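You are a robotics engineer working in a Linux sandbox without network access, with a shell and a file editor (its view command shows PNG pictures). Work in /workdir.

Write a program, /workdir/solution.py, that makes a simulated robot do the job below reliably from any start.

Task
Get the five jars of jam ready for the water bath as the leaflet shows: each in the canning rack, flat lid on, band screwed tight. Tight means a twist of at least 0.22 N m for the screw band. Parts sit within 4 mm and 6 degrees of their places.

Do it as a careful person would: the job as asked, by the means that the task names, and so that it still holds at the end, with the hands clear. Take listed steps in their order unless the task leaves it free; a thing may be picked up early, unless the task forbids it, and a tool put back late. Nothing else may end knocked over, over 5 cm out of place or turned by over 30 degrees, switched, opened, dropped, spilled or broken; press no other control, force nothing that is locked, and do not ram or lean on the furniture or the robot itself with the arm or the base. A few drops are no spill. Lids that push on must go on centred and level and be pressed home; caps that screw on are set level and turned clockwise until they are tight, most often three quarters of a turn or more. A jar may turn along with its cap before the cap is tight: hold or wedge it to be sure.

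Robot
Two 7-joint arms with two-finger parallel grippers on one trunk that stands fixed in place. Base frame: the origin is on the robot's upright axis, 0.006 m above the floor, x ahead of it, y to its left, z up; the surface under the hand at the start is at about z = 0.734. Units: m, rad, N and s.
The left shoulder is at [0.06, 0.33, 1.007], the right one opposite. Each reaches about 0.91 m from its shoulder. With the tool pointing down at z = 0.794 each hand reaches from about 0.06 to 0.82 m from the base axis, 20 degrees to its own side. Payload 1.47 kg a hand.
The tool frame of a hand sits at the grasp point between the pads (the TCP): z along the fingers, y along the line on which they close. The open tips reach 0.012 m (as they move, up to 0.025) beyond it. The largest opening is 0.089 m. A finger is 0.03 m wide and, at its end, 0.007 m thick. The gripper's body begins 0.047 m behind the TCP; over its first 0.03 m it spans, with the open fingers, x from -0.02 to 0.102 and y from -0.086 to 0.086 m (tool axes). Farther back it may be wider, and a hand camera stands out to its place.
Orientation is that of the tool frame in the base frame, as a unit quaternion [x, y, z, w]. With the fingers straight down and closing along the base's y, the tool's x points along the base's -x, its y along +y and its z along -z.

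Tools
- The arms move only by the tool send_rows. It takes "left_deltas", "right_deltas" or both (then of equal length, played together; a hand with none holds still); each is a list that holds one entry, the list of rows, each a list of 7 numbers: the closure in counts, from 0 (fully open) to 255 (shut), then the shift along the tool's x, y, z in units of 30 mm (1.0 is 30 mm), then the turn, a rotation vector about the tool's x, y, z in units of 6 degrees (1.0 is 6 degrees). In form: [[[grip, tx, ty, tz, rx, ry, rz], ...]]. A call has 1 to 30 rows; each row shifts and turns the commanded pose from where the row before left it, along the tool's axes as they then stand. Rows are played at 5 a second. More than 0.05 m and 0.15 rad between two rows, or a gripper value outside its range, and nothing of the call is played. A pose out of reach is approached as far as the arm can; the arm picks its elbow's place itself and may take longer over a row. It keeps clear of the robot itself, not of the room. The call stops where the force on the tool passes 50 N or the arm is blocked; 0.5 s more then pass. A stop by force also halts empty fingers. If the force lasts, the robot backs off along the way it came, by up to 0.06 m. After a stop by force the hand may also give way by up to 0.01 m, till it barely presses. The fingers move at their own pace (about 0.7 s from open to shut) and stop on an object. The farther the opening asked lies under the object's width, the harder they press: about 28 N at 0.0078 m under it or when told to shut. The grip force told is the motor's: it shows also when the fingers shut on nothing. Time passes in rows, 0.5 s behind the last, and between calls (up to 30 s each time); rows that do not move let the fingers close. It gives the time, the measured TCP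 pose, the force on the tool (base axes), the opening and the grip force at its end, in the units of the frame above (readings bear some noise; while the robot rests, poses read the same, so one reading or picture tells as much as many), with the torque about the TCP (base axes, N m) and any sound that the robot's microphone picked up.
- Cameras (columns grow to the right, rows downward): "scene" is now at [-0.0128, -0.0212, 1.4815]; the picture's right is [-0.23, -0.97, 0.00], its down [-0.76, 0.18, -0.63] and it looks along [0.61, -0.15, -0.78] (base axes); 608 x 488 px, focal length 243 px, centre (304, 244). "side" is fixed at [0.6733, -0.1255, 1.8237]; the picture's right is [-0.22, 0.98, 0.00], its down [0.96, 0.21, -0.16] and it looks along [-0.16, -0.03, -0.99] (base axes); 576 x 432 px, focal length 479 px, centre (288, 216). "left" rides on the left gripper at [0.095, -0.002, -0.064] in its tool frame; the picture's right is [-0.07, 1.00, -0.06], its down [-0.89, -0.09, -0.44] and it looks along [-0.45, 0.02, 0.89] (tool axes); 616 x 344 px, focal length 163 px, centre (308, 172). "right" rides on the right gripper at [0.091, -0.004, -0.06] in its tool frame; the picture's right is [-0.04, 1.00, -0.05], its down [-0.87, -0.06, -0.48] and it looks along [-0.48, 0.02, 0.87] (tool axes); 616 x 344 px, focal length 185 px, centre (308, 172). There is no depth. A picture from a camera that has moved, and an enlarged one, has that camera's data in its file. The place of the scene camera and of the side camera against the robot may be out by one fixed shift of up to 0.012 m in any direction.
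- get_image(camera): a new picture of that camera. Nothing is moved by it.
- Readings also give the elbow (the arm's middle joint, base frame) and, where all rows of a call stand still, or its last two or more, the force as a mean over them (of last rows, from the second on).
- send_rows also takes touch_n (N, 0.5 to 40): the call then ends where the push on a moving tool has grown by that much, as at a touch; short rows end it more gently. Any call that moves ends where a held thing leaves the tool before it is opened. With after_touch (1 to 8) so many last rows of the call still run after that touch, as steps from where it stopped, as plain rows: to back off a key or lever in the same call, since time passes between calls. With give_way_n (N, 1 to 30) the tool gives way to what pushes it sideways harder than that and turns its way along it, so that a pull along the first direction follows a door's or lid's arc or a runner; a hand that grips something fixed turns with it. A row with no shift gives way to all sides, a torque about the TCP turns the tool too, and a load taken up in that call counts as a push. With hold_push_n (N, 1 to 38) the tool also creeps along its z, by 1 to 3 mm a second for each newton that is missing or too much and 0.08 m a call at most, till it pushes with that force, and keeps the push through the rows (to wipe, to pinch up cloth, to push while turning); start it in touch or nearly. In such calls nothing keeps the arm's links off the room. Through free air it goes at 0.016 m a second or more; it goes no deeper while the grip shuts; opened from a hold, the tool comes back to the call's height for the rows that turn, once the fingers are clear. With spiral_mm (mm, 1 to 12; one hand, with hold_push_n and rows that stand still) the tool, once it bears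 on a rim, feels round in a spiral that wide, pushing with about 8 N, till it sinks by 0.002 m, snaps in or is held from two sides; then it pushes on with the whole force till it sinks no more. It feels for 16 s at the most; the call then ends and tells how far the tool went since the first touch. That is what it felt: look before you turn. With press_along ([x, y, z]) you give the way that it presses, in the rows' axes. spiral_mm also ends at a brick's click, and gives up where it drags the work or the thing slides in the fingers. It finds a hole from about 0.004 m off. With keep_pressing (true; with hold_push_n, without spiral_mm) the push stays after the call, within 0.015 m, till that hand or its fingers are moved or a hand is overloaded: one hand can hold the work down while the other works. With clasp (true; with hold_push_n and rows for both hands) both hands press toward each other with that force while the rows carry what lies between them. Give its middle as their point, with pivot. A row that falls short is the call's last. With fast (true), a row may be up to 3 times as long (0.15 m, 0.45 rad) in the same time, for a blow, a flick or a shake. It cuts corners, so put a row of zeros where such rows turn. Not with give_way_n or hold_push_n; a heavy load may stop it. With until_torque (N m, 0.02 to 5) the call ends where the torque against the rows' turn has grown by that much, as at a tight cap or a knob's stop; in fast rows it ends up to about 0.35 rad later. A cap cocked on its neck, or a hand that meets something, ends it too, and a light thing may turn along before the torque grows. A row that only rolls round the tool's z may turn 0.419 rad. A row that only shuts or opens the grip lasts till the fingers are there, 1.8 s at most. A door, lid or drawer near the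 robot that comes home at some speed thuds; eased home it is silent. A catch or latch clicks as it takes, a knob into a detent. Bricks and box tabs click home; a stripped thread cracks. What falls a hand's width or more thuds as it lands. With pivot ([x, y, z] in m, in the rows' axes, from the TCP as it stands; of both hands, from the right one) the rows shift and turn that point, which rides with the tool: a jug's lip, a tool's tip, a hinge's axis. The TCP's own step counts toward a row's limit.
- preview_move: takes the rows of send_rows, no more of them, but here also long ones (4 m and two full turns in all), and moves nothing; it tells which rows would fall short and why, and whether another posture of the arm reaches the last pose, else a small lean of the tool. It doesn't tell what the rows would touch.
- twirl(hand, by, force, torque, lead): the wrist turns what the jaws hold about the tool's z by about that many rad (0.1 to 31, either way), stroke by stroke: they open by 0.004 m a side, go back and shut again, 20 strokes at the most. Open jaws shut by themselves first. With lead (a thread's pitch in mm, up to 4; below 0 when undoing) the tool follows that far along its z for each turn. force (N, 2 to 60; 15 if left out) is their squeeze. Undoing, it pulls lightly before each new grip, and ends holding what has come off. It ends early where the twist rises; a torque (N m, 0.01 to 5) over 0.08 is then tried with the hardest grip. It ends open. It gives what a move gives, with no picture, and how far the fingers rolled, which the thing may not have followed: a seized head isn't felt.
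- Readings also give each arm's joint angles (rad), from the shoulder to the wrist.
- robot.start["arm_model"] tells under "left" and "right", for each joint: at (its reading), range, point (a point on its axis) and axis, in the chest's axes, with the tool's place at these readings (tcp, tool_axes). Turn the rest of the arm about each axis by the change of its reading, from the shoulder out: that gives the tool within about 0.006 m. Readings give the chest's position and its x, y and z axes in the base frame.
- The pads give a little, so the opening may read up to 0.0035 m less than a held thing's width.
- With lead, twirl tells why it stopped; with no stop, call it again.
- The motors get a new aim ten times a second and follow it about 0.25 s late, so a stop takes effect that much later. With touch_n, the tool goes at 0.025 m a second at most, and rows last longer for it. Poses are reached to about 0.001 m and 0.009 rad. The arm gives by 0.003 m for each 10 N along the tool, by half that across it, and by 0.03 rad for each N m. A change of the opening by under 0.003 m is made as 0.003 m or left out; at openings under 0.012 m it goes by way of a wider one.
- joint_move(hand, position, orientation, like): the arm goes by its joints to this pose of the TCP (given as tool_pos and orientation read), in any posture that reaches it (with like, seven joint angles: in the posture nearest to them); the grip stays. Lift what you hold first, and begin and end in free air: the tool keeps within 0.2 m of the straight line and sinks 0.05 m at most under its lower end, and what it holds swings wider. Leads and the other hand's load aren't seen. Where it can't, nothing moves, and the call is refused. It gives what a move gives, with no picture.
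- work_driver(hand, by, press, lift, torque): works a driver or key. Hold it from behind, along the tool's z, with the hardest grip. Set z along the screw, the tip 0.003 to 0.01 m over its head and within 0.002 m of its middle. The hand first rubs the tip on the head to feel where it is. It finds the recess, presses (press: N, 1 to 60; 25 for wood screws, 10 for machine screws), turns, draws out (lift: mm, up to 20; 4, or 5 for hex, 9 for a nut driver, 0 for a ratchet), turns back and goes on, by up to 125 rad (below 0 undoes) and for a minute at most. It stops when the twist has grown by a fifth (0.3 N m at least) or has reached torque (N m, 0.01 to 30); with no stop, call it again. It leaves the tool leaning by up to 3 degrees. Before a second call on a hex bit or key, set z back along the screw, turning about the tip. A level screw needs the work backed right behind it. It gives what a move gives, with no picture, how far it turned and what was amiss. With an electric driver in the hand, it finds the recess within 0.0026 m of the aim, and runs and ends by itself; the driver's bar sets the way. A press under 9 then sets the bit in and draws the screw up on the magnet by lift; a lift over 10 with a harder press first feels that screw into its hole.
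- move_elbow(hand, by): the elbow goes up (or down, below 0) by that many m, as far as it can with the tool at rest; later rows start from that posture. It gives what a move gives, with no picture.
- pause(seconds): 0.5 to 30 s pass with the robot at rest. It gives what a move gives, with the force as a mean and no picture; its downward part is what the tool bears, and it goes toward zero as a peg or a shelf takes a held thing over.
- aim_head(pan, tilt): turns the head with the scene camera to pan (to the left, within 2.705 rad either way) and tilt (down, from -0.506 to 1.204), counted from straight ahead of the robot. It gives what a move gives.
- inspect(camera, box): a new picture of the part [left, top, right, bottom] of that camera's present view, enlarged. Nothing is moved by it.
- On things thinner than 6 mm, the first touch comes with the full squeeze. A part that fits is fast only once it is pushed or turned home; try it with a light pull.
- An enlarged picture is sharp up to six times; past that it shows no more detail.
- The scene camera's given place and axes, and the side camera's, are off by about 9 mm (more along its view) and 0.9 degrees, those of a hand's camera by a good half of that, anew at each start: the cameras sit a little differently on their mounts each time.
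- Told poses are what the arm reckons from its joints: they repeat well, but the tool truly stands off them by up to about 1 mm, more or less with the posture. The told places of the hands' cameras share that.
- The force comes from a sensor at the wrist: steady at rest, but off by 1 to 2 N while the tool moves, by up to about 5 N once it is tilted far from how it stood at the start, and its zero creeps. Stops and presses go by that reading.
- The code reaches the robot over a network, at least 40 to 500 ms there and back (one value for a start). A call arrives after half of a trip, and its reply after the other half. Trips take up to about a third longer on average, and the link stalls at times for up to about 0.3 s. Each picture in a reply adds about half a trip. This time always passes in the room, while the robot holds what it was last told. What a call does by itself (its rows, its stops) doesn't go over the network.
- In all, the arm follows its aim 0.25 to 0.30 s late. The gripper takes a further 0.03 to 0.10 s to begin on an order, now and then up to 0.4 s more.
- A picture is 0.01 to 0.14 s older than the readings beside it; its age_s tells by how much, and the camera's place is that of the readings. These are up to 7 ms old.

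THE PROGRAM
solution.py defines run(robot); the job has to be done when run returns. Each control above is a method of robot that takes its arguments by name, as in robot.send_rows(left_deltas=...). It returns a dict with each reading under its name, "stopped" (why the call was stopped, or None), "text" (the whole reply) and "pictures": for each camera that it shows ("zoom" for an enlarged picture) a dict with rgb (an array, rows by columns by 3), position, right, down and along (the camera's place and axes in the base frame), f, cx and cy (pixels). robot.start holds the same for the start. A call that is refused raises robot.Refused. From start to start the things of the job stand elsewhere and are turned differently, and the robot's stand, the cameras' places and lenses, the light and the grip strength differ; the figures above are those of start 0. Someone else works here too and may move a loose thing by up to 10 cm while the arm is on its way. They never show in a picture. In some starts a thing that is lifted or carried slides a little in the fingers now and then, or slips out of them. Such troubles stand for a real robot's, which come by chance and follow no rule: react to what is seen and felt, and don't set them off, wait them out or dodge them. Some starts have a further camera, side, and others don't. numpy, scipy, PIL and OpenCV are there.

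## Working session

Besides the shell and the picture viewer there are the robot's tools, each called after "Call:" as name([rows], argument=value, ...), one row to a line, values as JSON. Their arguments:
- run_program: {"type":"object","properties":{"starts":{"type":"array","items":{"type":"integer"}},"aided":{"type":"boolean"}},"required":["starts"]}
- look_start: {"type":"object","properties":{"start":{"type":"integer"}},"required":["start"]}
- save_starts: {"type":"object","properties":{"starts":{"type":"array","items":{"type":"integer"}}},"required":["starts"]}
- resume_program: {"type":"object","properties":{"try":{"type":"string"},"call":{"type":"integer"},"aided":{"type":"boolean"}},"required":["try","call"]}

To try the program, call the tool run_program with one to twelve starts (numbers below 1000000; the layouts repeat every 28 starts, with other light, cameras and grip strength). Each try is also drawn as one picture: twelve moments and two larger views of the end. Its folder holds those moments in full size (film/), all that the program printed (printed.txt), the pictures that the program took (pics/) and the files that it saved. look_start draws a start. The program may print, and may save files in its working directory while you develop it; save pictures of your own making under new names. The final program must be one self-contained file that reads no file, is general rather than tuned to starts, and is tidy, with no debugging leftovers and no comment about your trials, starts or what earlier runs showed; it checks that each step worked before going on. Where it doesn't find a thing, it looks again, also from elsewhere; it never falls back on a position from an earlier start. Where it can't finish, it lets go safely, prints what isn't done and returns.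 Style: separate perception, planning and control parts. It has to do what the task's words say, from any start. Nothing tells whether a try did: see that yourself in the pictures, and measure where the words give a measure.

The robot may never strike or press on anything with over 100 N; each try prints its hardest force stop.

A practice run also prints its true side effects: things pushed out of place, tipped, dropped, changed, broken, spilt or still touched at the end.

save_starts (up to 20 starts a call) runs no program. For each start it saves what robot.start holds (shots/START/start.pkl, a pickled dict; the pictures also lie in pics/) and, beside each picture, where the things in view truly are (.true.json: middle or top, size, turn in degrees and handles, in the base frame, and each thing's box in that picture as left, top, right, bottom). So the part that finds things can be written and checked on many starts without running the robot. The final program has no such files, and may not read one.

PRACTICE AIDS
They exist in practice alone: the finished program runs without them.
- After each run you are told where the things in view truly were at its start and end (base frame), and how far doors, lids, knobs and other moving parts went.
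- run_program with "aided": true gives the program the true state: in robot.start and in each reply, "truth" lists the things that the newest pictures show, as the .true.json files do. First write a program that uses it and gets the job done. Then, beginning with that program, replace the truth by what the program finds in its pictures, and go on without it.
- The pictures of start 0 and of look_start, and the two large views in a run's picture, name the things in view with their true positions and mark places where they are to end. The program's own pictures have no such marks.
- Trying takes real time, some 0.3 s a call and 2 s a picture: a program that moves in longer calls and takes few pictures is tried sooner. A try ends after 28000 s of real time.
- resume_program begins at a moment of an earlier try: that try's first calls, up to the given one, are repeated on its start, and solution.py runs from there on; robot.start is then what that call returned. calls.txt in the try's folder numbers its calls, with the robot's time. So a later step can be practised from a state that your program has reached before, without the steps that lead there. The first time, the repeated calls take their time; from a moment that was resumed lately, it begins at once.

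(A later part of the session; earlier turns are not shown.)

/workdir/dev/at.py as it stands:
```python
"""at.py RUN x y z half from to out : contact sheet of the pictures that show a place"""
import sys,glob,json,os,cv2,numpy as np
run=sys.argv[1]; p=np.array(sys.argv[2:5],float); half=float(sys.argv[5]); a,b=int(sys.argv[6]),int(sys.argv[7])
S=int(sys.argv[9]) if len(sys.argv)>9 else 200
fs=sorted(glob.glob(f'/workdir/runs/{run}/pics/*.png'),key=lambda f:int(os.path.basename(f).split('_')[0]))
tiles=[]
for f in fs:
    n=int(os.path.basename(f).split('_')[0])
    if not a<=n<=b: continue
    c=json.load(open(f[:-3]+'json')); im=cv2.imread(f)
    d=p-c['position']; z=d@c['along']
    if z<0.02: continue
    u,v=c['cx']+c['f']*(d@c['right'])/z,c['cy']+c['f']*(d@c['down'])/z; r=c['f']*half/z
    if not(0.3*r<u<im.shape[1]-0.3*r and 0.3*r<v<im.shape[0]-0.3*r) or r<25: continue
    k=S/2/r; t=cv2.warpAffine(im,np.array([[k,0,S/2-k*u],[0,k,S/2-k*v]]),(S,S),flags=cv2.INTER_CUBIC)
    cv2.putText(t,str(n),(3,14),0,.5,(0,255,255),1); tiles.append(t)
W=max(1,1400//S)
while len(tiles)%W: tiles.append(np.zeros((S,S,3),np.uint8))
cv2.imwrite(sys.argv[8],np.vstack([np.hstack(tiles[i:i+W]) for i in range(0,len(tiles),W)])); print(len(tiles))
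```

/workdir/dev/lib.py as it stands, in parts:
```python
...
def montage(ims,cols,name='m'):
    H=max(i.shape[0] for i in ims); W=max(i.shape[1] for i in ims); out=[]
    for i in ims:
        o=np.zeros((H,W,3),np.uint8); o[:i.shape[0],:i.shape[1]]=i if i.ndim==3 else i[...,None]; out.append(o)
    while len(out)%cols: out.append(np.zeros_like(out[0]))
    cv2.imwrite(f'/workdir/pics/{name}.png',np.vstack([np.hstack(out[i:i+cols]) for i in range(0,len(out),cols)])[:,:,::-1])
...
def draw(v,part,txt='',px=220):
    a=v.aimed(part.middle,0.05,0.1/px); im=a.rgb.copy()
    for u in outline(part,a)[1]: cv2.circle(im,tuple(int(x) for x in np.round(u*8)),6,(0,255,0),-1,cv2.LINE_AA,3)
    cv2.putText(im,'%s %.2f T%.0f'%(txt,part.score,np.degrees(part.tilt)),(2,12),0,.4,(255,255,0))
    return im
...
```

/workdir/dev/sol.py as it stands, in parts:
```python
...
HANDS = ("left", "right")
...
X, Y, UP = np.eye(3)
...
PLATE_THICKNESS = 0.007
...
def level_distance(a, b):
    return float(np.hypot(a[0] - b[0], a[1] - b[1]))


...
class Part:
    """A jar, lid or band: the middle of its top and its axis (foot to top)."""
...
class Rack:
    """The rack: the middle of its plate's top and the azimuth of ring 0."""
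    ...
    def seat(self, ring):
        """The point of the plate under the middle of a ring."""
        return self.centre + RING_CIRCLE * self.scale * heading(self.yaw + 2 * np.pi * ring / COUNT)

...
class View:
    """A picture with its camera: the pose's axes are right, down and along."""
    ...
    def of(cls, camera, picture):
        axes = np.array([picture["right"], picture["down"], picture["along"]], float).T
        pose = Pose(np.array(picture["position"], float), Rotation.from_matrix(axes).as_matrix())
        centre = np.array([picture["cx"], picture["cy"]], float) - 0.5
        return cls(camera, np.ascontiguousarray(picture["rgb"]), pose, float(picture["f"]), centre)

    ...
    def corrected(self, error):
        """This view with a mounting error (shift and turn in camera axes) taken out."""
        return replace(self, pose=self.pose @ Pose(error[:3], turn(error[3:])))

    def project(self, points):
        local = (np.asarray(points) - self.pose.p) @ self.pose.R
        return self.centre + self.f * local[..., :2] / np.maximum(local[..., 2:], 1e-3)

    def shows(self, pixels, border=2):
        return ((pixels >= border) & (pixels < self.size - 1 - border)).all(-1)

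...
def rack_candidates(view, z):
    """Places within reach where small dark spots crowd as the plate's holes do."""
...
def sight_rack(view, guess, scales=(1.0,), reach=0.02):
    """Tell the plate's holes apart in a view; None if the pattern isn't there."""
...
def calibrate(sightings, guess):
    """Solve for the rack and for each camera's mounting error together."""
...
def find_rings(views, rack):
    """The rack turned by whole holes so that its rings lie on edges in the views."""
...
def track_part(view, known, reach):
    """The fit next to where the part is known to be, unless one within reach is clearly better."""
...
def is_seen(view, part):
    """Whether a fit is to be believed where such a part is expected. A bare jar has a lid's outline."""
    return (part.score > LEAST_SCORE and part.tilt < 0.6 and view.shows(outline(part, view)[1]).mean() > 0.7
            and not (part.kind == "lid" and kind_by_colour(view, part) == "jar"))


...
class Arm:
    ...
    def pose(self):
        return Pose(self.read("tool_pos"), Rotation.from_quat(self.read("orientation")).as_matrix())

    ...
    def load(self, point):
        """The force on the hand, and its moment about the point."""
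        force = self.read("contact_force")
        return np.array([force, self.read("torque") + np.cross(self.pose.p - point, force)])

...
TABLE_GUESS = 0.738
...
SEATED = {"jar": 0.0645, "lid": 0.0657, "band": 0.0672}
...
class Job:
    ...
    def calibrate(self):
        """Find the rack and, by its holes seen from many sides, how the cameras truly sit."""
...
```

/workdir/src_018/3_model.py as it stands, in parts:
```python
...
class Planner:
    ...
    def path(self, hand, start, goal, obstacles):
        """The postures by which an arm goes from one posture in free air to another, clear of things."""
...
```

```bash
cd /workdir && cat dev/sol.py; cat dev/lib.py | head -60; cat dev/show.py | head -40; cat dev/t_ring2.py; nproc; free -g
```

```text
"""Get five jars of jam ready for the water bath.

The steps follow the leaflet: every jar into a ring of the rack, a flat lid on
every jar, then a band screwed tight on every jar. For the final twist one hand
holds the lid down, so that the jar cannot turn along, while the other turns.

Parts of the file: geometry, perception, planning, control, the job.
"""
from dataclasses import dataclass, replace
from itertools import chain, product

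import cv2
import numpy as np
from scipy import ndimage
from scipy.optimize import least_squares, linear_sum_assignment
from scipy.spatial import cKDTree
from scipy.spatial.transform import Rotation

# =============================================================================
# Geometry
# =============================================================================

HANDS = ("left", "right")
SIDE = {"left": 1.0, "right": -1.0}
OTHER = {"left": "right", "right": "left"}
X, Y, UP = np.eye(3)
LEVEL = X + Y
COUNT = 5

# Shapes of the kit in m. All share one scale factor, measured on the rack.
PLATE_RADIUS = 0.1095
PLATE_THICKNESS = 0.007
HOLE_RADII = 0.0231 + 0.01385 * np.arange(6)
HOLES_PER_CIRCLE = 30
HOLE_PHASE = np.radians(-3.0)
RING_CIRCLE = 0.0714
RING_RADIUS = 0.032
RING_HEIGHT = 0.028
KNOB_RADIUS = 0.011
KNOB_HEIGHT = 0.045
BOARD_THICKNESS = 0.008
PEG_HEIGHT = 0.0115
LEAFLET_LEAN = 0.5
LEAFLET_SIZE = (0.42, 0.31)
RADIUS = {"jar": 0.0273, "lid": 0.0247, "band": 0.0278}
HEIGHT = {"jar": 0.0645, "lid": 0.0039, "band": 0.0147}
JAR_PROFILE = [(0.025, 0.0), (0.0273, 0.014), (0.0273, 0.04)]
LID_RECESS = 0.0015

TRUNK_RADIUS = 0.19
PAD_HALF_WIDTH = 0.016
TURN_STEP = 0.14
CARRY_HEIGHT = 0.17
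HOVER = 0.03
TWIST_STROKE = 0.3
# The presses on a lid: how far beyond its middle, the fingers' opening, and the side to which the jar is wedged.
PRESSES = [(-0.009, 0.012, 1.0), (0.007, 0.016, -1.0), (-0.009, 0.012, -1.0), (0.007, 0.016, 1.0)]
PRESS_OPENING = max(opening for _, opening, _ in PRESSES)


class Mishap(Exception):
    """A step didn't work out as planned."""


class NoWay(Mishap):
    """A hand can't get to where it was to go."""


def unit(vector):
    return np.asarray(vector, float) / max(np.linalg.norm(vector), 1e-12)


def wrap(angle):
    return (angle + np.pi) % (2 * np.pi) - np.pi


def azimuth(vector):
    return np.arctan2(vector[1], vector[0])


def heading(angle):
    """Level unit vectors for one or more azimuths."""
    return np.stack([np.cos(angle), np.sin(angle), np.zeros_like(angle)], -1)


def turn(vectors):
    """Rotation matrices for one or more rotation vectors."""
    vectors = np.asarray(vectors, float)
    if vectors.ndim == 1:
        return cv2.Rodrigues(vectors)[0]
    return Rotation.from_rotvec(vectors.reshape(-1, 3)).as_matrix().reshape(*vectors.shape, 3)


def rotvec(matrices):
    return Rotation.from_matrix(matrices.reshape(-1, 3, 3)).as_rotvec().reshape(matrices.shape[:-1])


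def about(axis, angles):
    return turn(np.multiply.outer(angles, axis))


def tilt_to(axis):
    """The shortest rotation that takes the vertical to the axis."""
    normal = np.array([-axis[1], axis[0], 0.0])
    angle = np.arctan2(np.linalg.norm(normal), axis[2])
    return turn(unit(normal if normal.any() else X) * angle)


def level_distance(a, b):
    return float(np.hypot(a[0] - b[0], a[1] - b[1]))


@dataclass
class Pose:
    """A frame, or an array of frames: the origin p, and the axes as the columns of R."""
    p: np.ndarray
    R: np.ndarray

    def __post_init__(self):
        shape = np.broadcast_shapes(np.shape(self.p), self.R.shape[:-1])
        self.p, self.R = np.broadcast_to(self.p, shape), np.broadcast_to(self.R, shape + (3,))

    def __getitem__(self, index):
        return Pose(self.p[index], self.R[index])

    def __len__(self):
        return len(self.p)

    def __matmul__(self, other):
        return Pose(self.p + (self.R @ other.p[..., None])[..., 0], self.R @ other.R)

    @classmethod
    def join(cls, poses):
        return cls(np.vstack([pose.p for pose in poses]), np.vstack([pose.R.reshape(-1, 3, 3) for pose in poses]))

    def inverse(self):
        back = self.R.swapaxes(-1, -2)
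        return Pose(-(back @ self.p[..., None])[..., 0], back)

    def apply(self, points):
        origin = self.p if self.p.ndim == 1 or np.ndim(points) == 1 else self.p[..., None, :]
        return np.asarray(points) @ self.R.swapaxes(-1, -2) + origin

    def shifted(self, shift):
        return Pose(self.p + shift, self.R)

    def swung(self, centre, angles):
        """This frame turned about the vertical through the centre."""
        return Pose(centre, about(UP, angles)) @ self.shifted(-centre)


@dataclass(eq=False)
class Part:
    """A jar, lid or band: the middle of its top and its axis (foot to top)."""
    kind: str
    top: np.ndarray
    axis: np.ndarray
    scale: float
    score: float = 0.0
    failures: int = 0

    @property
    def radius(self):
        return RADIUS[self.kind] * self.scale

    @property
    def height(self):
        return HEIGHT[self.kind] * self.scale

    @property
    def middle(self):
        return self.top - self.axis * self.height / 2

    @property
    def tilt(self):
        return float(np.arccos(np.clip(self.axis[2], -1.0, 1.0)))

    @property
    def frame(self):
        return Pose(self.top, tilt_to(self.axis))

    def moved(self, pose):
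        return replace(self, top=pose.apply(self.top), axis=pose.R @ self.axis)


@dataclass
class Rack:
    """The rack: the middle of its plate's top and the azimuth of ring 0."""
    centre: np.ndarray
    yaw: float
    scale: float

    @property
    def table(self):
        return self.centre[2] - PLATE_THICKNESS * self.scale

    def covers(self, place):
        return level_distance(place, self.centre) < PLATE_RADIUS * self.scale

    def seat(self, ring):
        """The point of the plate under the middle of a ring."""
        return self.centre + RING_CIRCLE * self.scale * heading(self.yaw + 2 * np.pi * ring / COUNT)

    def holes(self):
        steps = np.arange(HOLES_PER_CIRCLE) + 0.5 * np.arange(len(HOLE_RADII))[:, None]
        ways = heading(self.yaw + HOLE_PHASE + 2 * np.pi * steps / HOLES_PER_CIRCLE)
        return self.centre + self.scale * (HOLE_RADII[:, None, None] * ways).reshape(-1, 3)


# =============================================================================
# Perception: pictures
# =============================================================================

@dataclass
class View:
    """A picture with its camera: the pose's axes are right, down and along."""
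    camera: str
    rgb: np.ndarray
    pose: Pose
    f: float
    centre: np.ndarray

    @classmethod
    def of(cls, camera, picture):
        axes = np.array([picture["right"], picture["down"], picture["along"]], float).T
        pose = Pose(np.array(picture["position"], float), Rotation.from_matrix(axes).as_matrix())
        centre = np.array([picture["cx"], picture["cy"]], float) - 0.5
        return cls(camera, np.ascontiguousarray(picture["rgb"]), pose, float(picture["f"]), centre)

    @property
    def size(self):
        return np.array(self.rgb.shape[1::-1])

    def corrected(self, error):
        """This view with a mounting error (shift and turn in camera axes) taken out."""
        return replace(self, pose=self.pose @ Pose(error[:3], turn(error[3:])))

    def project(self, points):
        local = (np.asarray(points) - self.pose.p) @ self.pose.R
        return self.centre + self.f * local[..., :2] / np.maximum(local[..., 2:], 1e-3)

    def shows(self, pixels, border=2):
        return ((pixels >= border) & (pixels < self.size - 1 - border)).all(-1)

    def on_plane(self, pixels, z):
        local = (np.asarray(pixels, float) - self.centre) / self.f
        rays = local @ self.pose.R[:, :2].T + self.pose.R[:, 2]
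        return self.pose.p + rays * (z - self.pose.p[2]) / np.minimum(rays[..., 2:], -1e-3)

    def pixel_size(self, point):
        return float((point - self.pose.p) @ self.pose.R[:, 2]) / self.f

    def aimed(self, point, half, step):
        """The same view turned to the point and cut to a square, one step a pixel there."""
        local = self.pose.inverse().apply(point)
        middle = int(half / step)
        aimed = View(self.camera, self.rgb, Pose(self.pose.p, self.pose.R @ tilt_to(unit(local))),
                     np.linalg.norm(local) / step, np.array([middle, middle], float))
        steps = np.arange(-middle, middle + 1) / aimed.f
        rays = np.dstack([*np.meshgrid(steps, steps), np.ones((len(steps),) * 2)])
        blur = np.clip(0.4 * step / max(self.pixel_size(point), 1e-6), 0.3, 3.0)
        rgb = sample(cv2.GaussianBlur(self.rgb, (0, 0), blur), self.project(aimed.pose.apply(rays)))
        return replace(aimed, rgb=rgb)


class Grid:
    """A raster over the table: rows run along x, columns along y."""

    def __init__(self, centre, half, step):
        self.low = np.asarray(centre[:2], float) - half
        self.step = step
        self.shape = tuple(np.broadcast_to(np.round(2 * np.asarray(half) / step), 2).astype(int) + 1)

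    def place(self, cells, z=0.0):
        xy = self.low + np.asarray(cells) * self.step
        return np.concatenate([xy, np.full(xy.shape[:-1] + (1,), z)], -1)

    def points(self, z=0.0):
        return self.place(np.stack(np.indices(self.shape), -1), z)

    def cells(self, points):
        cells = np.round((np.asarray(points)[..., :2] - self.low) / self.step).astype(int)
        cells = np.clip(cells, 0, np.array(self.shape) - 1)
        return cells[..., 0], cells[..., 1]

    def picture(self, view, z):
        """The plane at height z as if seen from above."""
        return sample(view.rgb, view.project(self.points(z)))


def sample(image, pixels):
    """The image at an array of pixel positions (rows by columns by 2)."""
    return cv2.remap(image, np.ascontiguousarray(pixels, np.float32), None, cv2.INTER_LINEAR)


def log_colour(rgb):
    return np.log(rgb.astype(np.float32) + 12.0)


def disc(radius):
    return cv2.getStructuringElement(cv2.MORPH_ELLIPSE, (2 * int(round(radius)) + 1,) * 2)


def peaks(score, spacing, count, least):
    """Cells of the highest maxima that lie at least the spacing apart."""
    score, found = np.array(score, np.float32), []
    while len(found) < count and score.max() > least:
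        row, column = np.unravel_index(score.argmax(), score.shape)
        found.append((row, column))
        cv2.circle(score, (int(column), int(row)), int(spacing), float(least) - 1.0, -1)
    return found


# =============================================================================
# Perception: the rack, which also serves to calibrate the cameras
# =============================================================================

def dark_spots(picture, step):
    grey = cv2.GaussianBlur(log_colour(picture).mean(2), (0, 0), 0.7)
    return cv2.morphologyEx(grey, cv2.MORPH_BLACKHAT, disc(0.006 / step))


def rack_candidates(view, z):
    """Places within reach where small dark spots crowd as the plate's holes do."""
    grid = Grid((0.55, 0.0), np.array([0.35, 0.5]), 0.002)
    spots = (dark_spots(grid.picture(view, z), grid.step) > 0.25).astype(np.float32)
    plate = disc(0.1 / grid.step)
    crowd = cv2.GaussianBlur(cv2.filter2D(spots, -1, plate / plate.sum()), (0, 0), 0.006 / grid.step)
    summits = crowd * (crowd == cv2.dilate(crowd, disc(0.02 / grid.step)))
    places = [grid.place(cell, z) for cell in peaks(summits, 0.05 / grid.step, 6, 0.03)]
    return sorted(places, key=lambda place: level_distance(place, view.pose.p))


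def hole_pixels(view, centre):
    """Pixel positions of all hole-like spots round the rack's supposed centre."""
    grid = Grid(centre, 0.15, 0.0006)
    spots = dark_spots(grid.picture(view, centre[2]), grid.step)
    mask = (spots > 0.35) & (spots > 0.5 * cv2.dilate(spots, disc(5)))
    _, _, stats, middles = cv2.connectedComponentsWithStats(mask.astype(np.uint8))
    area = stats[:, cv2.CC_STAT_AREA] * grid.step ** 2
    span = stats[:, [cv2.CC_STAT_WIDTH, cv2.CC_STAT_HEIGHT]].max(1) * grid.step
    keep = (area > 5e-6) & (span < 0.0145) & (area > 0.2 * span ** 2)
    return view.project(grid.place(middles[keep, ::-1], centre[2]))


def match_pattern(view, pixels, centre, scales, reach):
    """The rack whose holes best fit the spots; its yaw is known up to one hole."""
    spots = view.on_plane(pixels, centre[2])
    spots = (spots[:, 0] + 1j * spots[:, 1]).astype(np.complex64)
    pitch = HOLE_RADII[1] - HOLE_RADII[0]
    best = (0.0, Rack(centre, 0.0, 1.0))
    for half, step in ((reach, 0.0015), (0.0015, 0.0003)):
        places = Grid(best[1].centre, half, step).points(centre[2]).reshape(-1, 3)
        offsets = spots - (places[:, :1] + 1j * places[:, 1:2]).astype(np.complex64)
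        radii, phases = np.abs(offsets), np.exp(1j * HOLES_PER_CIRCLE * np.angle(offsets))
        for scale in scales:
            circles = (radii / scale - HOLE_RADII[0]) / pitch
            inside = (circles > -0.5) & (circles < len(HOLE_RADII) - 0.5)
            votes = (phases * (inside * np.cos(np.pi * circles) ** 3)).sum(1)
            top = np.abs(votes).argmax()
            if abs(votes[top]) > best[0]:
                yaw = np.angle(votes[top]) / HOLES_PER_CIRCLE - HOLE_PHASE
                best = (abs(votes[top]), Rack(places[top], float(yaw), float(scale)))
    return best[1]


def nearest_yaw(yaw, near, period):
    return near + (yaw - near + period / 2) % period - period / 2


@dataclass
class Sighting:
    """Holes of the plate in one view: their numbers and their pixel positions."""
    view: View
    holes: np.ndarray
    pixels: np.ndarray
    rack: Rack

    def misfit(self, rack, view):
        return (view.on_plane(self.pixels, rack.centre[2]) - rack.holes()[self.holes])[:, :2]


def sight_rack(view, guess, scales=(1.0,), reach=0.02):
    """Tell the plate's holes apart in a view; None if the pattern isn't there."""
    pixels = hole_pixels(view, guess.centre)
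    if len(pixels) < 15:
        return None
    rack = match_pattern(view, pixels, guess.centre, guess.scale * np.asarray(scales), reach)
    rack.yaw = nearest_yaw(rack.yaw, guess.yaw, 2 * np.pi / HOLES_PER_CIRCLE)
    model = rack.holes()[:, :2]
    spots = np.c_[view.on_plane(pixels, rack.centre[2])[:, :2], np.ones(len(pixels))]
    tree, warp = cKDTree(model), np.eye(3)[:, :2]
    for limit in (0.0025, 0.0015, 0.0009, 0.0007):
        distance, holes = tree.query(spots @ warp)
        good = distance < limit
        if good.sum() < max(15, 0.2 * len(pixels)):
            return None
        warp = np.linalg.lstsq(spots[good], model[holes[good]], rcond=None)[0]
    return Sighting(view, holes[good], pixels[good], rack)


def calibrate(sightings, guess):
    """Solve for the rack and for each camera's mounting error together."""
    cameras = sorted({sighting.view.camera for sighting in sightings})
    spread = [np.repeat([0.012, 0.012] if camera == "scene" else [0.005, 0.008], 3) for camera in cameras]
< truncated lines 406-1572 >
...      found = self.check(arm, band)
        start = start.shifted(found.top - band.top)
        arm.settle(start.shifted(0.02 * UP))
        arm.approach(start)
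        arm.grip(0.0)
        return found, angle

    def screw(self, arm, ring):
        """Turn the band that the hand has set on its jar down, stroke by stroke, until the jar turns along."""
        place, band, turned = self.seated("band", ring), self.rings[ring]["band"], 0.0
        held = band.moved(arm.pose.inverse())
        _, room = self.planner.stroke(arm.hand, place, [held.frame.inverse()], self.obstacles(place))
        while True:
            proud = max(band.top[2] - place.top[2], 0.0)
            needed = 1.5 + 1.25 * 2 * np.pi * proud / THREAD_PITCH
            arm.swing(band.top, min(room, needed), rest=0, **arm.pressing(-RUNNING_PUSH * UP))
            turned += room
            if needed <= room or turned > 25.0:
                break
            band, room = self.regrip(arm, replace(held.moved(arm.pose), axis=UP))
            held = band.moved(arm.pose.inverse())

    # ---- tightening ----

    def stroke(self, arm, twist, push=0.0 * UP):
        """Take the band anew and turn it a little, with that push; returns the twists read on the way."""
        band = twist.band
        arm.grip(2 * band.radius + SNUG)
        arm.settle(twist.grip)
        unloaded, twists = arm.load(band.top), []
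        arm.grip(0.0)
        for _ in range(3):
            arm.swing(band.top, TWIST_STROKE / 3, 0.025, rest=0, **arm.pressing(push))
            twists.append((arm.load(band.top) - unloaded)[1, 2])
        return twists

    def turn_home(self, arm, twist, side):
        """Turn the band of a jar that is held down as far as it goes; returns the twist that it bore.

        A band may bind just short of tight. Pushing it down and wedging the jar against its ring gets it past that.
        """
        for _ in range(8):
            first = self.stroke(arm, twist)
            if max(first) > RESISTING_TWIST:
                break
            twist = twist.at(twist.band.top - UP * THREAD_PITCH * TWIST_STROKE / (2 * np.pi))
        self.stroke(arm, twist, -8.0 * UP)
        self.stroke(arm, twist, 12.0 * side - 5.0 * UP)
        return max(np.median(first), np.median(self.stroke(arm, twist)))

    def lean_on_ring(self, arm, twist, side):
        """Take the band and slide its jar aside until it touches the ring; returns the twist for that place."""
        arm.settle(twist.grip.shifted(0.025 * UP))
        arm.approach(twist.grip)
        arm.grip(0.0)
        start = arm.pose
        arm.feel(start.shifted(0.008 * side), 0.001, 4.0)
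        return twist.at(twist.band.top + side * ((arm.pose.p - start.p) @ side))

    def press_and_turn(self, ring, twist, force):
        """Hold the lid down at the next of its spots and turn the band; both hands begin and end clear of it."""
        turner, presser = self.arms[twist.hand], self.arms[OTHER[twist.hand]]
        beyond, opening, way = PRESSES[len(self.twists[ring]) % len(PRESSES)]
        side = way * np.cross(UP, twist.along)
        self.note(ring, self.check(turner, self.seated("band", ring), 0.012))
        twist = self.lean_on_ring(turner, twist.at(self.rings[ring]["band"].top), side)
        self.note(ring, twist.band)
        spot = twist.press.shifted(beyond * twist.along)
        presser.grip(opening)
        presser.move(spot.shifted(0.007 * UP), 0.008)
        presser.settle(spot.shifted(0.007 * UP))
        unloaded = presser.load(twist.band.top)
        if not presser.feel(spot.shifted(-0.012 * UP), 0.002):
            raise Mishap("the lid isn't to be felt")
        presser.bear_down(twist.band.top, force * LOADING, unloaded)
        self.twists[ring].append(self.turn_home(turner, twist, side))
        presser.bear_down(twist.band.top, force * UNLOADING, unloaded)
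        self.back_off(twist)

    def back_off(self, twist):
        turner, presser = self.arms[twist.hand], self.arms[OTHER[twist.hand]]
        presser.move(presser.pose.shifted(0.012 * UP), 0.004)
        presser.move(twist.approach)
        turner.grip(2 * twist.band.radius + SNUG)
        turner.rise(twist.grip.p[2] + HOVER)

    def is_tight(self, ring):
        return sum(twist > LEAST_TWIST for twist in self.twists[ring]) >= len(PRESSES)

    def tighten(self, ring, tries):
        """Twist a band tight while the other hand holds the jar down by its lid."""
        self.relocate_rack()
        band = replace(self.rings[ring]["band"], axis=UP)
        twists = self.planner.twists(band, self.obstacles(band))
        if not twists:
            raise Mishap("there is no room for both hands at the jar")
        twist = twists[min(4 * tries, len(twists) // 2)]
        turner, presser = self.arms[twist.hand], self.arms[OTHER[twist.hand]]
        force = np.interp(level_distance(band.top, presser.kinematics.shoulder), *HOLDING_PUSH)
        force += (2.0 if self.twists[ring] else -2.0) * tries
        turner.grip(2 * band.radius + SNUG)
        self.travel(turner, self.drawn_in(turner, twist.grip))
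        turner.approach(twist.grip.shifted(HOVER * UP))
        presser.grip(PRESS_OPENING)
        self.travel(presser, twist.ready, twist.posture)
        try:
            presser.approach(twist.approach)
            for _ in PRESSES:
                if not self.is_tight(ring):
                    self.press_and_turn(ring, twist, force)
        except self.troubles:
            self.back_off(twist)
            raise
        finally:
            presser.move(twist.ready)
            self.park(presser.hand)
            turner.move(self.drawn_in(turner, twist.grip))
        if max(self.twists[ring]) < RESISTING_TWIST:
            self.confirm(turner, "band", ring, 0.0)

    def find_band(self, arm, ring):
        """The band at a ring as the hand's camera sees it, from the first side that shows it sitting well."""
        place = Part("band", self.rack.seat(ring) + UP * SEATED["band"] * self.rack.scale, UP, self.rack.scale)
        for _ in self.visit(arm, self.planner.lookouts(arm.hand, place.top, self.obstacles(), SECOND_LOOKS)):
            band = self.look(arm, place, 0.012)
            if band and sits_at(band, place, 0.0):
                self.note(ring, band)
                return replace(band, axis=UP)
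        raise Mishap("the band isn't seen to sit well")

    def centre(self, ring):
        """See that a finished jar stands in the middle of its ring; slide it there by its band if it doesn't."""
        seat = self.rack.seat(ring)
        arm = self.take_arm(min(HANDS, key=lambda hand: level_distance(seat, self.arms[hand].kinematics.shoulder)))
        band = self.find_band(arm, ring)
        if level_distance(band.top, seat) > CENTRED:
            band, _ = self.regrip(arm, band)
            arm.move(arm.pose.shifted((seat - band.top) * LEVEL), 0.001)
            arm.grip(2 * band.radius + SNUG)
            arm.rise(self.rack.table + CARRY_HEIGHT)
            band = self.find_band(arm, ring)
        self.centred[ring] = level_distance(band.top, seat) < TOLERANCE

    # ---- the steps in their order ----

    def let_go(self):
        """Put back what a hand still holds, and take the hands away."""
        for arm in self.arms.values():
            if arm.holding and self.origin is not None and np.linalg.norm(arm.pose.p - self.origin.p) > 0.005:
                arm.rise(self.rack.table + CARRY_HEIGHT)
                self.travel(arm, self.above(self.origin))
                arm.feel(self.origin, 0.003)
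            if arm.closure == SHUT:
                arm.grip(arm.read("opening") + SNUG)
        self.park(*HANDS)

    def attempt(self, step, *arguments):
        try:
            step(*arguments)
            return True
        except self.troubles as trouble:
            print(f"Trouble: {trouble}")
            self.let_go()
            return False

    def serve_next(self, kind):
        parts, rings = [part for part in self.loose if part.kind == kind], self.open_rings(kind)
        if not parts:
            raise Mishap(f"no further {kind} is to be found")
        parts = [part for part in parts if self.rack.covers(part.top) and part.failures < 2] or parts
        busy = next((hand for hand in HANDS if not self.is_parked(hand)), None)
        hand, i, j, costs = self.planner.transfer(parts, [self.seated(kind, ring) for ring in rings],
                                                  self.obstacles, busy)
        arm = self.take_arm(hand)
        parts[i].failures += 1
        held = self.pick(arm, parts[i], costs)
        self.loose.remove(parts[i])
        self.set_down(arm, self.bring(arm, held, rings[j]), rings[j])
        if kind == "band":
            self.screw(arm, rings[j])
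        self.release(arm, kind, rings[j], THREAD_LENGTH if kind == "band" else 0.0)

    def serve_all(self, kind):
        for _ in range(9):
            if self.open_rings(kind) and self.attempt(self.survey, kind):
                while self.open_rings(kind) and self.attempt(self.serve_next, kind):
                    pass

    def work(self):
        if not self.cameras.errors and not any(self.attempt(self.calibrate) for _ in range(3)):
            raise Mishap("the rack couldn't be located")
        for kind in SEATED:
            self.serve_all(kind)
        for tries, ring in product(range(3), range(COUNT)):
            if "band" in self.rings[ring] and not self.is_tight(ring):
                self.attempt(self.tighten, ring, tries)
                if "band" not in self.rings[ring]:
                    self.twists[ring].clear()
                    self.serve_all("band")
        for _ in range(3):
            rings = [ring for ring in range(COUNT) if "band" in self.rings[ring] and not self.centred[ring]]
            if rings and self.attempt(self.relocate_rack):
                for ring in sorted(rings, key=lambda ring: self.rack.seat(ring)[1]):
                    self.attempt(self.centre, ring)
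        self.park(*HANDS)

    def report(self):
        for ring in range(COUNT):
            missing = [kind for kind in SEATED if kind not in self.rings[ring]]
            borne = ", ".join(f"{twist:.2f}" for twist in self.twists[ring]) or "0"
            if missing:
                print(f"Not done: ring {ring + 1} lacks its {', '.join(missing)}.")
            elif not self.is_tight(ring):
                print(f"Not done: the band at ring {ring + 1} isn't surely tight; it bore {borne} N m.")
            elif not self.centred[ring]:
                print(f"Not done: the jar at ring {ring + 1} isn't seen to stand at its place.")
            else:
                print(f"Ring {ring + 1} is ready; its band bore {borne} N m.")


def run(robot):
    job = Job(robot)
    try:
        job.attempt(job.work)
    except job.troubles as trouble:
        print(f"The hands couldn't be cleared: {trouble}")
    job.report()
import glob,pickle,time,sys
src=''.join(open(f).read() for f in sorted(glob.glob('/workdir/src/*.py')))
open('/workdir/dev/sol.py','w').write(src)
sys.path.insert(0,'/workdir/dev')
from sol import *
import sol
np.set_printoptions(precision=2,suppress=True,linewidth=200)
def montage(ims,cols,name='m'):
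    H=max(i.shape[0] for i in ims); W=max(i.shape[1] for i in ims); out=[]
    for i in ims:
        o=np.zeros((H,W,3),np.uint8); o[:i.shape[0],:i.shape[1]]=i if i.ndim==3 else i[...,None]; out.append(o)
    while len(out)%cols: out.append(np.zeros_like(out[0]))
    cv2.imwrite(f'/workdir/pics/{name}.png',np.vstack([np.hstack(out[i:i+cols]) for i in range(0,len(out),cols)])[:,:,::-1])
NAMES={'canning jar':'jar','screw band':'band','flat lid':'lid'}
def draw(v,part,txt='',px=220):
    a=v.aimed(part.middle,0.05,0.1/px); im=a.rgb.copy()
    for u in outline(part,a)[1]: cv2.circle(im,tuple(int(x) for x in np.round(u*8)),6,(0,255,0),-1,cv2.LINE_AA,3)
    cv2.putText(im,'%s %.2f T%.0f'%(txt,part.score,np.degrees(part.tilt)),(2,12),0,.4,(255,255,0))
    return im
def rich(x):
    if isinstance(x, tuple) and len(x) == 3 and isinstance(x[0], str) and x[0] == '@':
        o = object.__new__(getattr(sol,x[1])); vars(o).update(rich(x[2]))
        if x[1]=='View' and o.rgb.ndim<3: o.rgb=np.ascontiguousarray(cv2.imdecode(o.rgb,1)[...,::-1])
        return o
    if isinstance(x, dict): return {k: rich(v) for k, v in x.items()}
    if isinstance(x, list): return [rich(v) for v in x]
    return x
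def rundir(r):
    g=sorted(glob.glob(f'/workdir/runs/{r}*')); return g[0] if f'/workdir/runs/{r}' not in g else f'/workdir/runs/{r}'
def checks(r): return rich(pickle.load(open(rundir(r)+'/checks.pkl','rb')))
class FakeRobot:
    class Refused(Exception): pass
    def __init__(s,start): s.start=start
def job_at(r,n):
    P=pickle.load(open(rundir(r)+'/points.pkl','rb'))
    n=max(k for k in P if k!='start' and k<=n); st=rich(P[n])
    J=Job(FakeRobot(P['start'])); vars(J).update(st['job']); J.cameras.errors=st['errors']; J.arms['left'].readings.update(st['readings'])
    return J
# show.py RUN n n n ... : fits at these call numbers (raw view + overlay)
from lib import *
C=checks(sys.argv[1]); ims=[]
for n in sys.argv[2:]:
    for c in C:
        if c['n']==int(n):
            v=c['view']; k=260/max(v.rgb.shape[:2]); ims.append(cv2.resize(v.rgb,None,fx=k,fy=k,interpolation=cv2.INTER_AREA)); ims.append(draw(v,c['part'],n,260))
montage(ims,6 if len(ims)>4 else len(ims))
from lib import *
from scipy.optimize import minimize
for f in sorted(glob.glob('runs/01[23]_*/log.pkl'))[:7]:
    L=pickle.load(open(f,'rb'))
    T=[t for t in L[0]['truth'] if 'rack' in t['name']][0]
    V=lambda l:View.of(l['cam'],l['pic'])
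    s0=sight_rack(V(L[1]),Rack(np.r_[T['centre'][:2],0.747],0,1.0),np.arange(0.86,1.2,0.02),0.04)
    S=[s0]+[sight_rack(V(l),s0.rack,np.arange(0.9,1.11,0.02),0.045) for l in L if l['tag']=='calib']
    S=[s for s in S if s]
    rack,m=calibrate(S,s0.rack); vs=[s.view.corrected(m[s.view.camera]) for s in S]; rack=find_rings(vs,rack)
    vs=vs[1:]; E=[cv2.GaussianBlur(edge_field(v.rgb),(0,0),0.8) for v in vs]; a=np.linspace(0,2*np.pi,60,endpoint=False)
    def score(x):
        c,dy,r,h=x; tot=0
        for v,e in zip(vs,E):
            for k in range(5):
                mid=rack.centre+rack.scale*(c/1000*heading(rack.yaw+np.radians(dy)+k*2*np.pi/5)+UP*h/1000)
                P=mid+rack.scale*r/1000*heading(a); u=v.project(P); t=v.project(P+1e-4*heading(a+np.pi/2))-u; n=t[:,::-1]*[1,-1]/np.linalg.norm(t,axis=1,keepdims=True)
                tot+=(sample(e,u[None])[0]*doubled(n)).sum(1).mean()
        return -tot/len(vs)/5
    x0=np.array([71.2,0,31.8,29]); r=minimize(score,x0,method='Nelder-Mead',options=dict(initial_simplex=np.vstack([x0,x0+np.eye(4)*0.7]),xatol=.02,fatol=1e-4))
    print(f,round(rack.scale,3),r.x,round(-r.fun,2))
2
               total        used        free      shared  buff/cache   available
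Mem:               3           0           3           0           0           3
Swap:              0           0           0
```

```bash
cd /workdir
cat > dev/un.py <<'EOF'
from lib import *
import json,os
class Run:
    def __init__(s,name):
        s.d=f'/workdir/runs/{name}/pics/'
        s.files={int(os.path.basename(f).split('_')[0]):f for f in glob.glob(s.d+'*.png')}
        s.f={h:json.load(open(s.d+f'000_{h}.json'))['f'] for h in HANDS}
        c=f'/workdir/runs/{name}/cal.pkl'
        if os.path.exists(c):
            r,s.errors=pickle.load(open(c,'rb')); s.rack=Rack(*r); return
        s.errors={}
        ns=sorted(s.files); w=[n for n in ns if n and 'scene' in s.files[n]]
        v=s.view(w[0]-1); z=TABLE_GUESS+PLATE_THICKNESS
        first=None
        for place in rack_candidates(s.view(ns[1]),z):
            if v.shows(v.project(place)): first=first or sight_rack(v,Rack(place,0.,1.),np.arange(0.86,1.2,0.02),0.05)
        hs=[n for n in ns if w[0]<n<w[1] and s.view(n,'left').camera!='scene']
        gap=int(np.argmax(np.diff(hs)[2:-2]))+3 if len(hs)!=10 else 5
        S=[first]+[sight_rack(s.view(n,'left' if k<gap else 'right'),first.rack,np.arange(0.9,1.11,0.02),0.045) for k,n in enumerate(hs)]
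        S=[x for x in S if x]; rack,s.errors=calibrate(S,first.rack)
        s.rack=find_rings([x.view.corrected(s.errors[x.view.camera]) for x in S],rack)
        pickle.dump(((s.rack.centre,s.rack.yaw,s.rack.scale),s.errors),open(c,'wb'))
    def view(s,n,hand=None):
        p=json.load(open(s.files[n][:-3]+'json')); p['rgb']=cv2.imread(s.files[n])[...,::-1]
        cam='scene' if p['position'][2]>1.3 else hand
        return View.of(cam,p).corrected(s.errors.get(cam,np.zeros(6)))
EOF
cat > /tmp/t.py <<'EOF'
import sys; sys.path.insert(0,'/workdir/dev')
from un import *
R=Run('036_start27'); print(R.rack, [R.rack.seat(k)*1000 for k in range(5)])
k=int(np.argmin([level_distance(R.rack.seat(k),[.686,.055]) for k in range(5)])); s=R.rack.scale
jar=Part('jar',R.rack.seat(k)+UP*SEATED['jar']*s,UP,s); lid=Part('lid',R.rack.seat(k)+UP*SEATED['lid']*s,UP,s)
ims=[]
for n,h,p,reach in [(238,'left',jar,.012),(373,'right',jar,.006),(385,'right',lid,.012),(387,'right',lid,.012),(389,'right',lid,.012),(541,'left',lid,.006)]:
    v=R.view(n,h); f=track_part(v,p,reach); print(n,(f.top-p.top)*1000,np.degrees(f.tilt),f.score,is_seen(v,f),v.pose.p); ims.append(draw(v,f,n,300))
montage(ims,3)
EOF
python /tmp/t.py
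```

```text
Rack(centre=array([0.64, 0.  , 0.75]), yaw=np.float64(-0.23844535802084127), scale=np.float64(0.928286566199545)) [array([708.77, -14.69, 746.69]), array([679.16,  57.38, 746.69]), array([601.47,  51.49, 746.69]), array([583.06, -24.23, 746.69]), array([649.38, -65.12, 746.69])]
238 [2.22 0.32 0.2 ] 0.8070195300725778 0.3049902783389471 False [ 0.76 -0.05  0.99]
373 [12.94 10.25 10.92] 12.500278108155518 0.6627024427484722 True [0.74 0.09 0.99]
385 [14.23 10.6   5.56] 4.058513232760894 0.8801041807974087 True [0.75 0.1  0.99]
387 [11.57  8.69  3.25] 0.525468976295635 0.9297800754047655 True [0.67 0.11 0.98]
389 [11.63  9.15  2.94] 1.2157791209984097 0.8803366405039323 True [0.72 0.03 0.98]
541 [ 2.91  9.97 11.8 ] 19.198343826917178 0.5848317803126405 True [0.63 0.14 0.96]
```

View /workdir/pics/m.png

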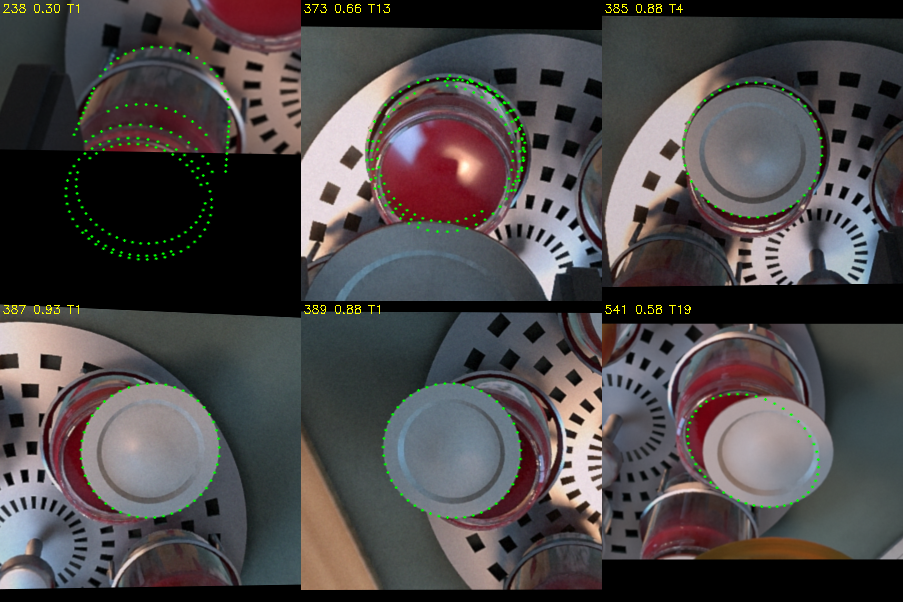

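```bash
cd /workdir
for f in runs/0{18,19,20,21,32,34}_start*/trace.txt; do grep -H "left the tool" $f | grep -v "^.*Trouble" | grep "STOP" | grep -v "back_off\|release\|let_go\|regrip\|stroke" | cut -c1-120; done 2>/dev/null | head -40; grep -h "slipped" runs/0*/printed.txt | sort | uniq -c | sort -rn | head; python dev/at.py 036_start19 0.645 -0.085 0.78 0.075 225 520 /tmp/a.png 230
```

```text
runs/018_start0/trace.txt:#689 t1222 l tighten>move 4  [0.5594, -0.1924, 0.8309] F [-1.0, 0.6, 0.6] T [0.04, -0.1, 0.13]
runs/018_start11/trace.txt:#581 t1218 r tighten>move 4  [0.6993, -0.0228, 0.8479] F [-0.8, 0.6, -0.2] T [-0.04, -0.03, -
runs/018_start13/trace.txt:#782 t1246 r tighten>move 6  [0.5309, -0.2126, 0.8332] F [1.1, 0.6, 0.0] T [0.17, 0.04, 0.04]
runs/018_start15/trace.txt:#845 t1381 r tighten>move 4  [0.644, -0.0857, 0.8549] F [-0.3, -0.5, -0.5] T [0.09, -0.04, 0.
runs/018_start15/trace.txt:#903 t1471 r tighten>move 4  [0.6653, 0.0576, 0.8519] F [-0.3, 0.4, 1.0] T [0.04, -0.09, -0.0
runs/018_start2/trace.txt:#55 t77 l put>bring>travel>go joint_move  [0.5623, 0.0293, 0.9183] F [0.2, 0.5, 0.7] T [-0.06,
runs/018_start2/trace.txt:#849 t1663 l tighten>move 4  [0.6416, -0.0469, 0.8442] F [0.0, 0.7, -1.3] T [-0.33, 0.01, 0.1]
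runs/018_start5/trace.txt:#678 t1175 l tighten>move 6  [0.5079, -0.1211, 0.8505] F [0.2, -0.6, 1.1] T [-0.08, 0.01, -0.0
runs/018_start6/trace.txt:#753 t1284 r tighten>move 6  [0.5808, -0.0641, 0.8517] F [0.1, 0.2, 1.0] T [0.08, 0.0, -0.03] 
runs/018_start8/trace.txt:#212 t378 l pick>rise>move 9  [0.6902, 0.3759, 0.847] F [-0.5, -0.4, 0.0] T [0.04, -0.06, 0.01
runs/018_start8/trace.txt:#585 t1098 r tighten>move 4  [0.5514, 0.0163, 0.8419] F [-0.3, 0.2, -1.5] T [0.13, 0.06, 0.0] 
runs/018_start8/trace.txt:#624 t1169 r tighten>move 6  [0.4053, 0.0951, 0.838] F [-0.1, -0.2, 0.8] T [0.18, 0.14, 0.11] 
runs/018_start8/trace.txt:#667 t1245 r tighten>move 6  [0.4035, 0.0042, 0.8369] F [0.3, 0.1, -0.4] T [0.14, 0.09, 0.07] 
runs/018_start9/trace.txt:#682 t1204 r tighten>move 4  [0.5732, -0.0112, 0.8385] F [1.7, 0.7, 0.6] T [-0.12, 0.09, 0.19]
runs/018_start9/trace.txt:#738 t1296 r tighten>move 4  [0.5192, 0.0474, 0.8391] F [1.7, 0.5, 0.3] T [-0.1, 0.11, 0.16] R
runs/021_start14/trace.txt:#139 t224 r pick>rise>move 9  [0.4359, 0.1863, 0.8618] F [0.1, -0.2, 0.0] T [0.01, 0.03, 0.0]
runs/021_start14/trace.txt:#621 t1074 r tighten>move 6  [0.6466, -0.1142, 0.838] F [-0.6, -0.6, 1.1] T [0.14, 0.06, 0.02
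runs/021_start14/trace.txt:#767 t1317 r tighten>move 6  [0.5028, -0.1138, 0.8384] F [0.5, 0.8, 1.5] T [0.23, 0.04, 0.08]
runs/021_start16/trace.txt:#221 t359 r pick>rise>move 10  [0.5384, -0.3943, 0.8456] F [0.0, -0.3, 0.0] T [0.03, -0.04, 0
runs/021_start17/trace.txt:#739 t1349 r tighten>move 6  [0.5039, 0.0149, 0.8341] F [-0.6, -0.8, 2.3] T [0.05, 0.02, 0.01
runs/021_start3/trace.txt:#794 t1409 r tighten>move 6  [0.562, -0.1229, 0.8352] F [0.8, 1.0, 0.8] T [0.1, 0.02, 0.09] R 
runs/021_start37/trace.txt:#595 t1050 r tighten>move 6  [0.5624, 0.0165, 0.8319] F [-1.1, -0.3, 2.1] T [0.0, -0.05, -0.0
runs/021_start4/trace.txt:#627 t1086 r tighten>move 6  [0.5586, -0.1493, 0.8339] F [-1.0, -0.7, -1.8] T [0.49, -0.18, -0
runs/021_start6/trace.txt:#81 t127 l pick>rise>move 9  [0.661, 0.2204, 0.8853] F [0.0, 0.7, 0.3] T [-0.09, 0.0, -0.01] R
runs/021_start8/trace.txt:#746 t1398 r tighten>move 6  [0.4813, -0.0259, 0.8364] F [0.8, 0.9, 0.5] T [0.15, 0.09, 0.18] 
runs/032_start0/trace.txt:#56 t95 r pick>rise>move 9  [0.4452, -0.096, 0.8727] F [0.2, 0.4, -0.4] T [-0.05, 0.02, -0.01]
runs/032_start0/trace.txt:#668 t1346 r tighten>move 4  [0.6123, -0.1567, 0.833] F [-0.6, 0.8, 0.1] T [-0.08, -0.05, -0.0
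runs/032_start0/trace.txt:#709 t1406 r tighten>move 4  [0.609, -0.1456, 0.8331] F [-0.5, 1.2, 0.3] T [-0.13, -0.05, -0.0
runs/032_start0/trace.txt:#752 t1471 r tighten>move 4  [0.6105, -0.1547, 0.8319] F [-0.2, 0.7, 0.0] T [-0.06, -0.03, -0.
runs/032_start0/trace.txt:#858 t1639 l tighten 4 {'hold_push_n': np.float64(4.747627863112189)} [0.5431, -0.1391, 0.8302
runs/032_start1/trace.txt:#515 t907 r tighten>move 4  [0.6072, 0.0775, 0.8459] F [0.5, 0.4, 0.9] T [-0.13, 0.04, 0.08] R
runs/032_start1/trace.txt:#555 t966 r tighten>move 4  [0.607, 0.0876, 0.8445] F [0.6, 0.1, 0.9] T [-0.11, 0.05, 0.09] R 
runs/032_start1/trace.txt:#665 t1141 l tighten>move 4  [0.5401, 0.0994, 0.8454] F [0.0, 0.0, -1.1] T [-0.17, 0.07, 0.03]
runs/032_start1/trace.txt:#708 t1203 l tighten>move 4  [0.5364, 0.0869, 0.8446] F [0.1, 0.1, -1.3] T [-0.18, 0.08, 0.01]
runs/032_start1/trace.txt:#921 t1541 r tighten>move 4  [0.5437, -0.0219, 0.8446] F [1.6, 0.6, -0.3] T [-0.02, -0.06, -0.
runs/032_start17/trace.txt:#453 t843 r tighten>move 4  [0.6236, 0.0702, 0.8348] F [0.0, -0.1, -0.1] T [0.01, 0.01, 0.01]
runs/032_start17/trace.txt:#534 t970 r tighten>move 4  [0.6272, 0.0729, 0.8343] F [0.0, -0.4, -0.2] T [0.04, 0.01, -0.01
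runs/032_start17/trace.txt:#639 t1146 r tighten>move 4  [0.5598, 0.1433, 0.8341] F [-0.2, -0.4, 0.6] T [0.07, -0.04, -0.
runs/032_start4/trace.txt:#815 t1312 l tighten>move 4  [0.5757, -0.236, 0.8393] F [0.3, 0.4, 0.9] T [-0.08, -0.08, 0.01]
runs/032_start4/trace.txt:#897 t1428 l tighten>move 4  [0.5748, -0.2426, 0.8394] F [-0.1, 0.1, 0.9] T [-0.05, -0.09, 0.0
42
```

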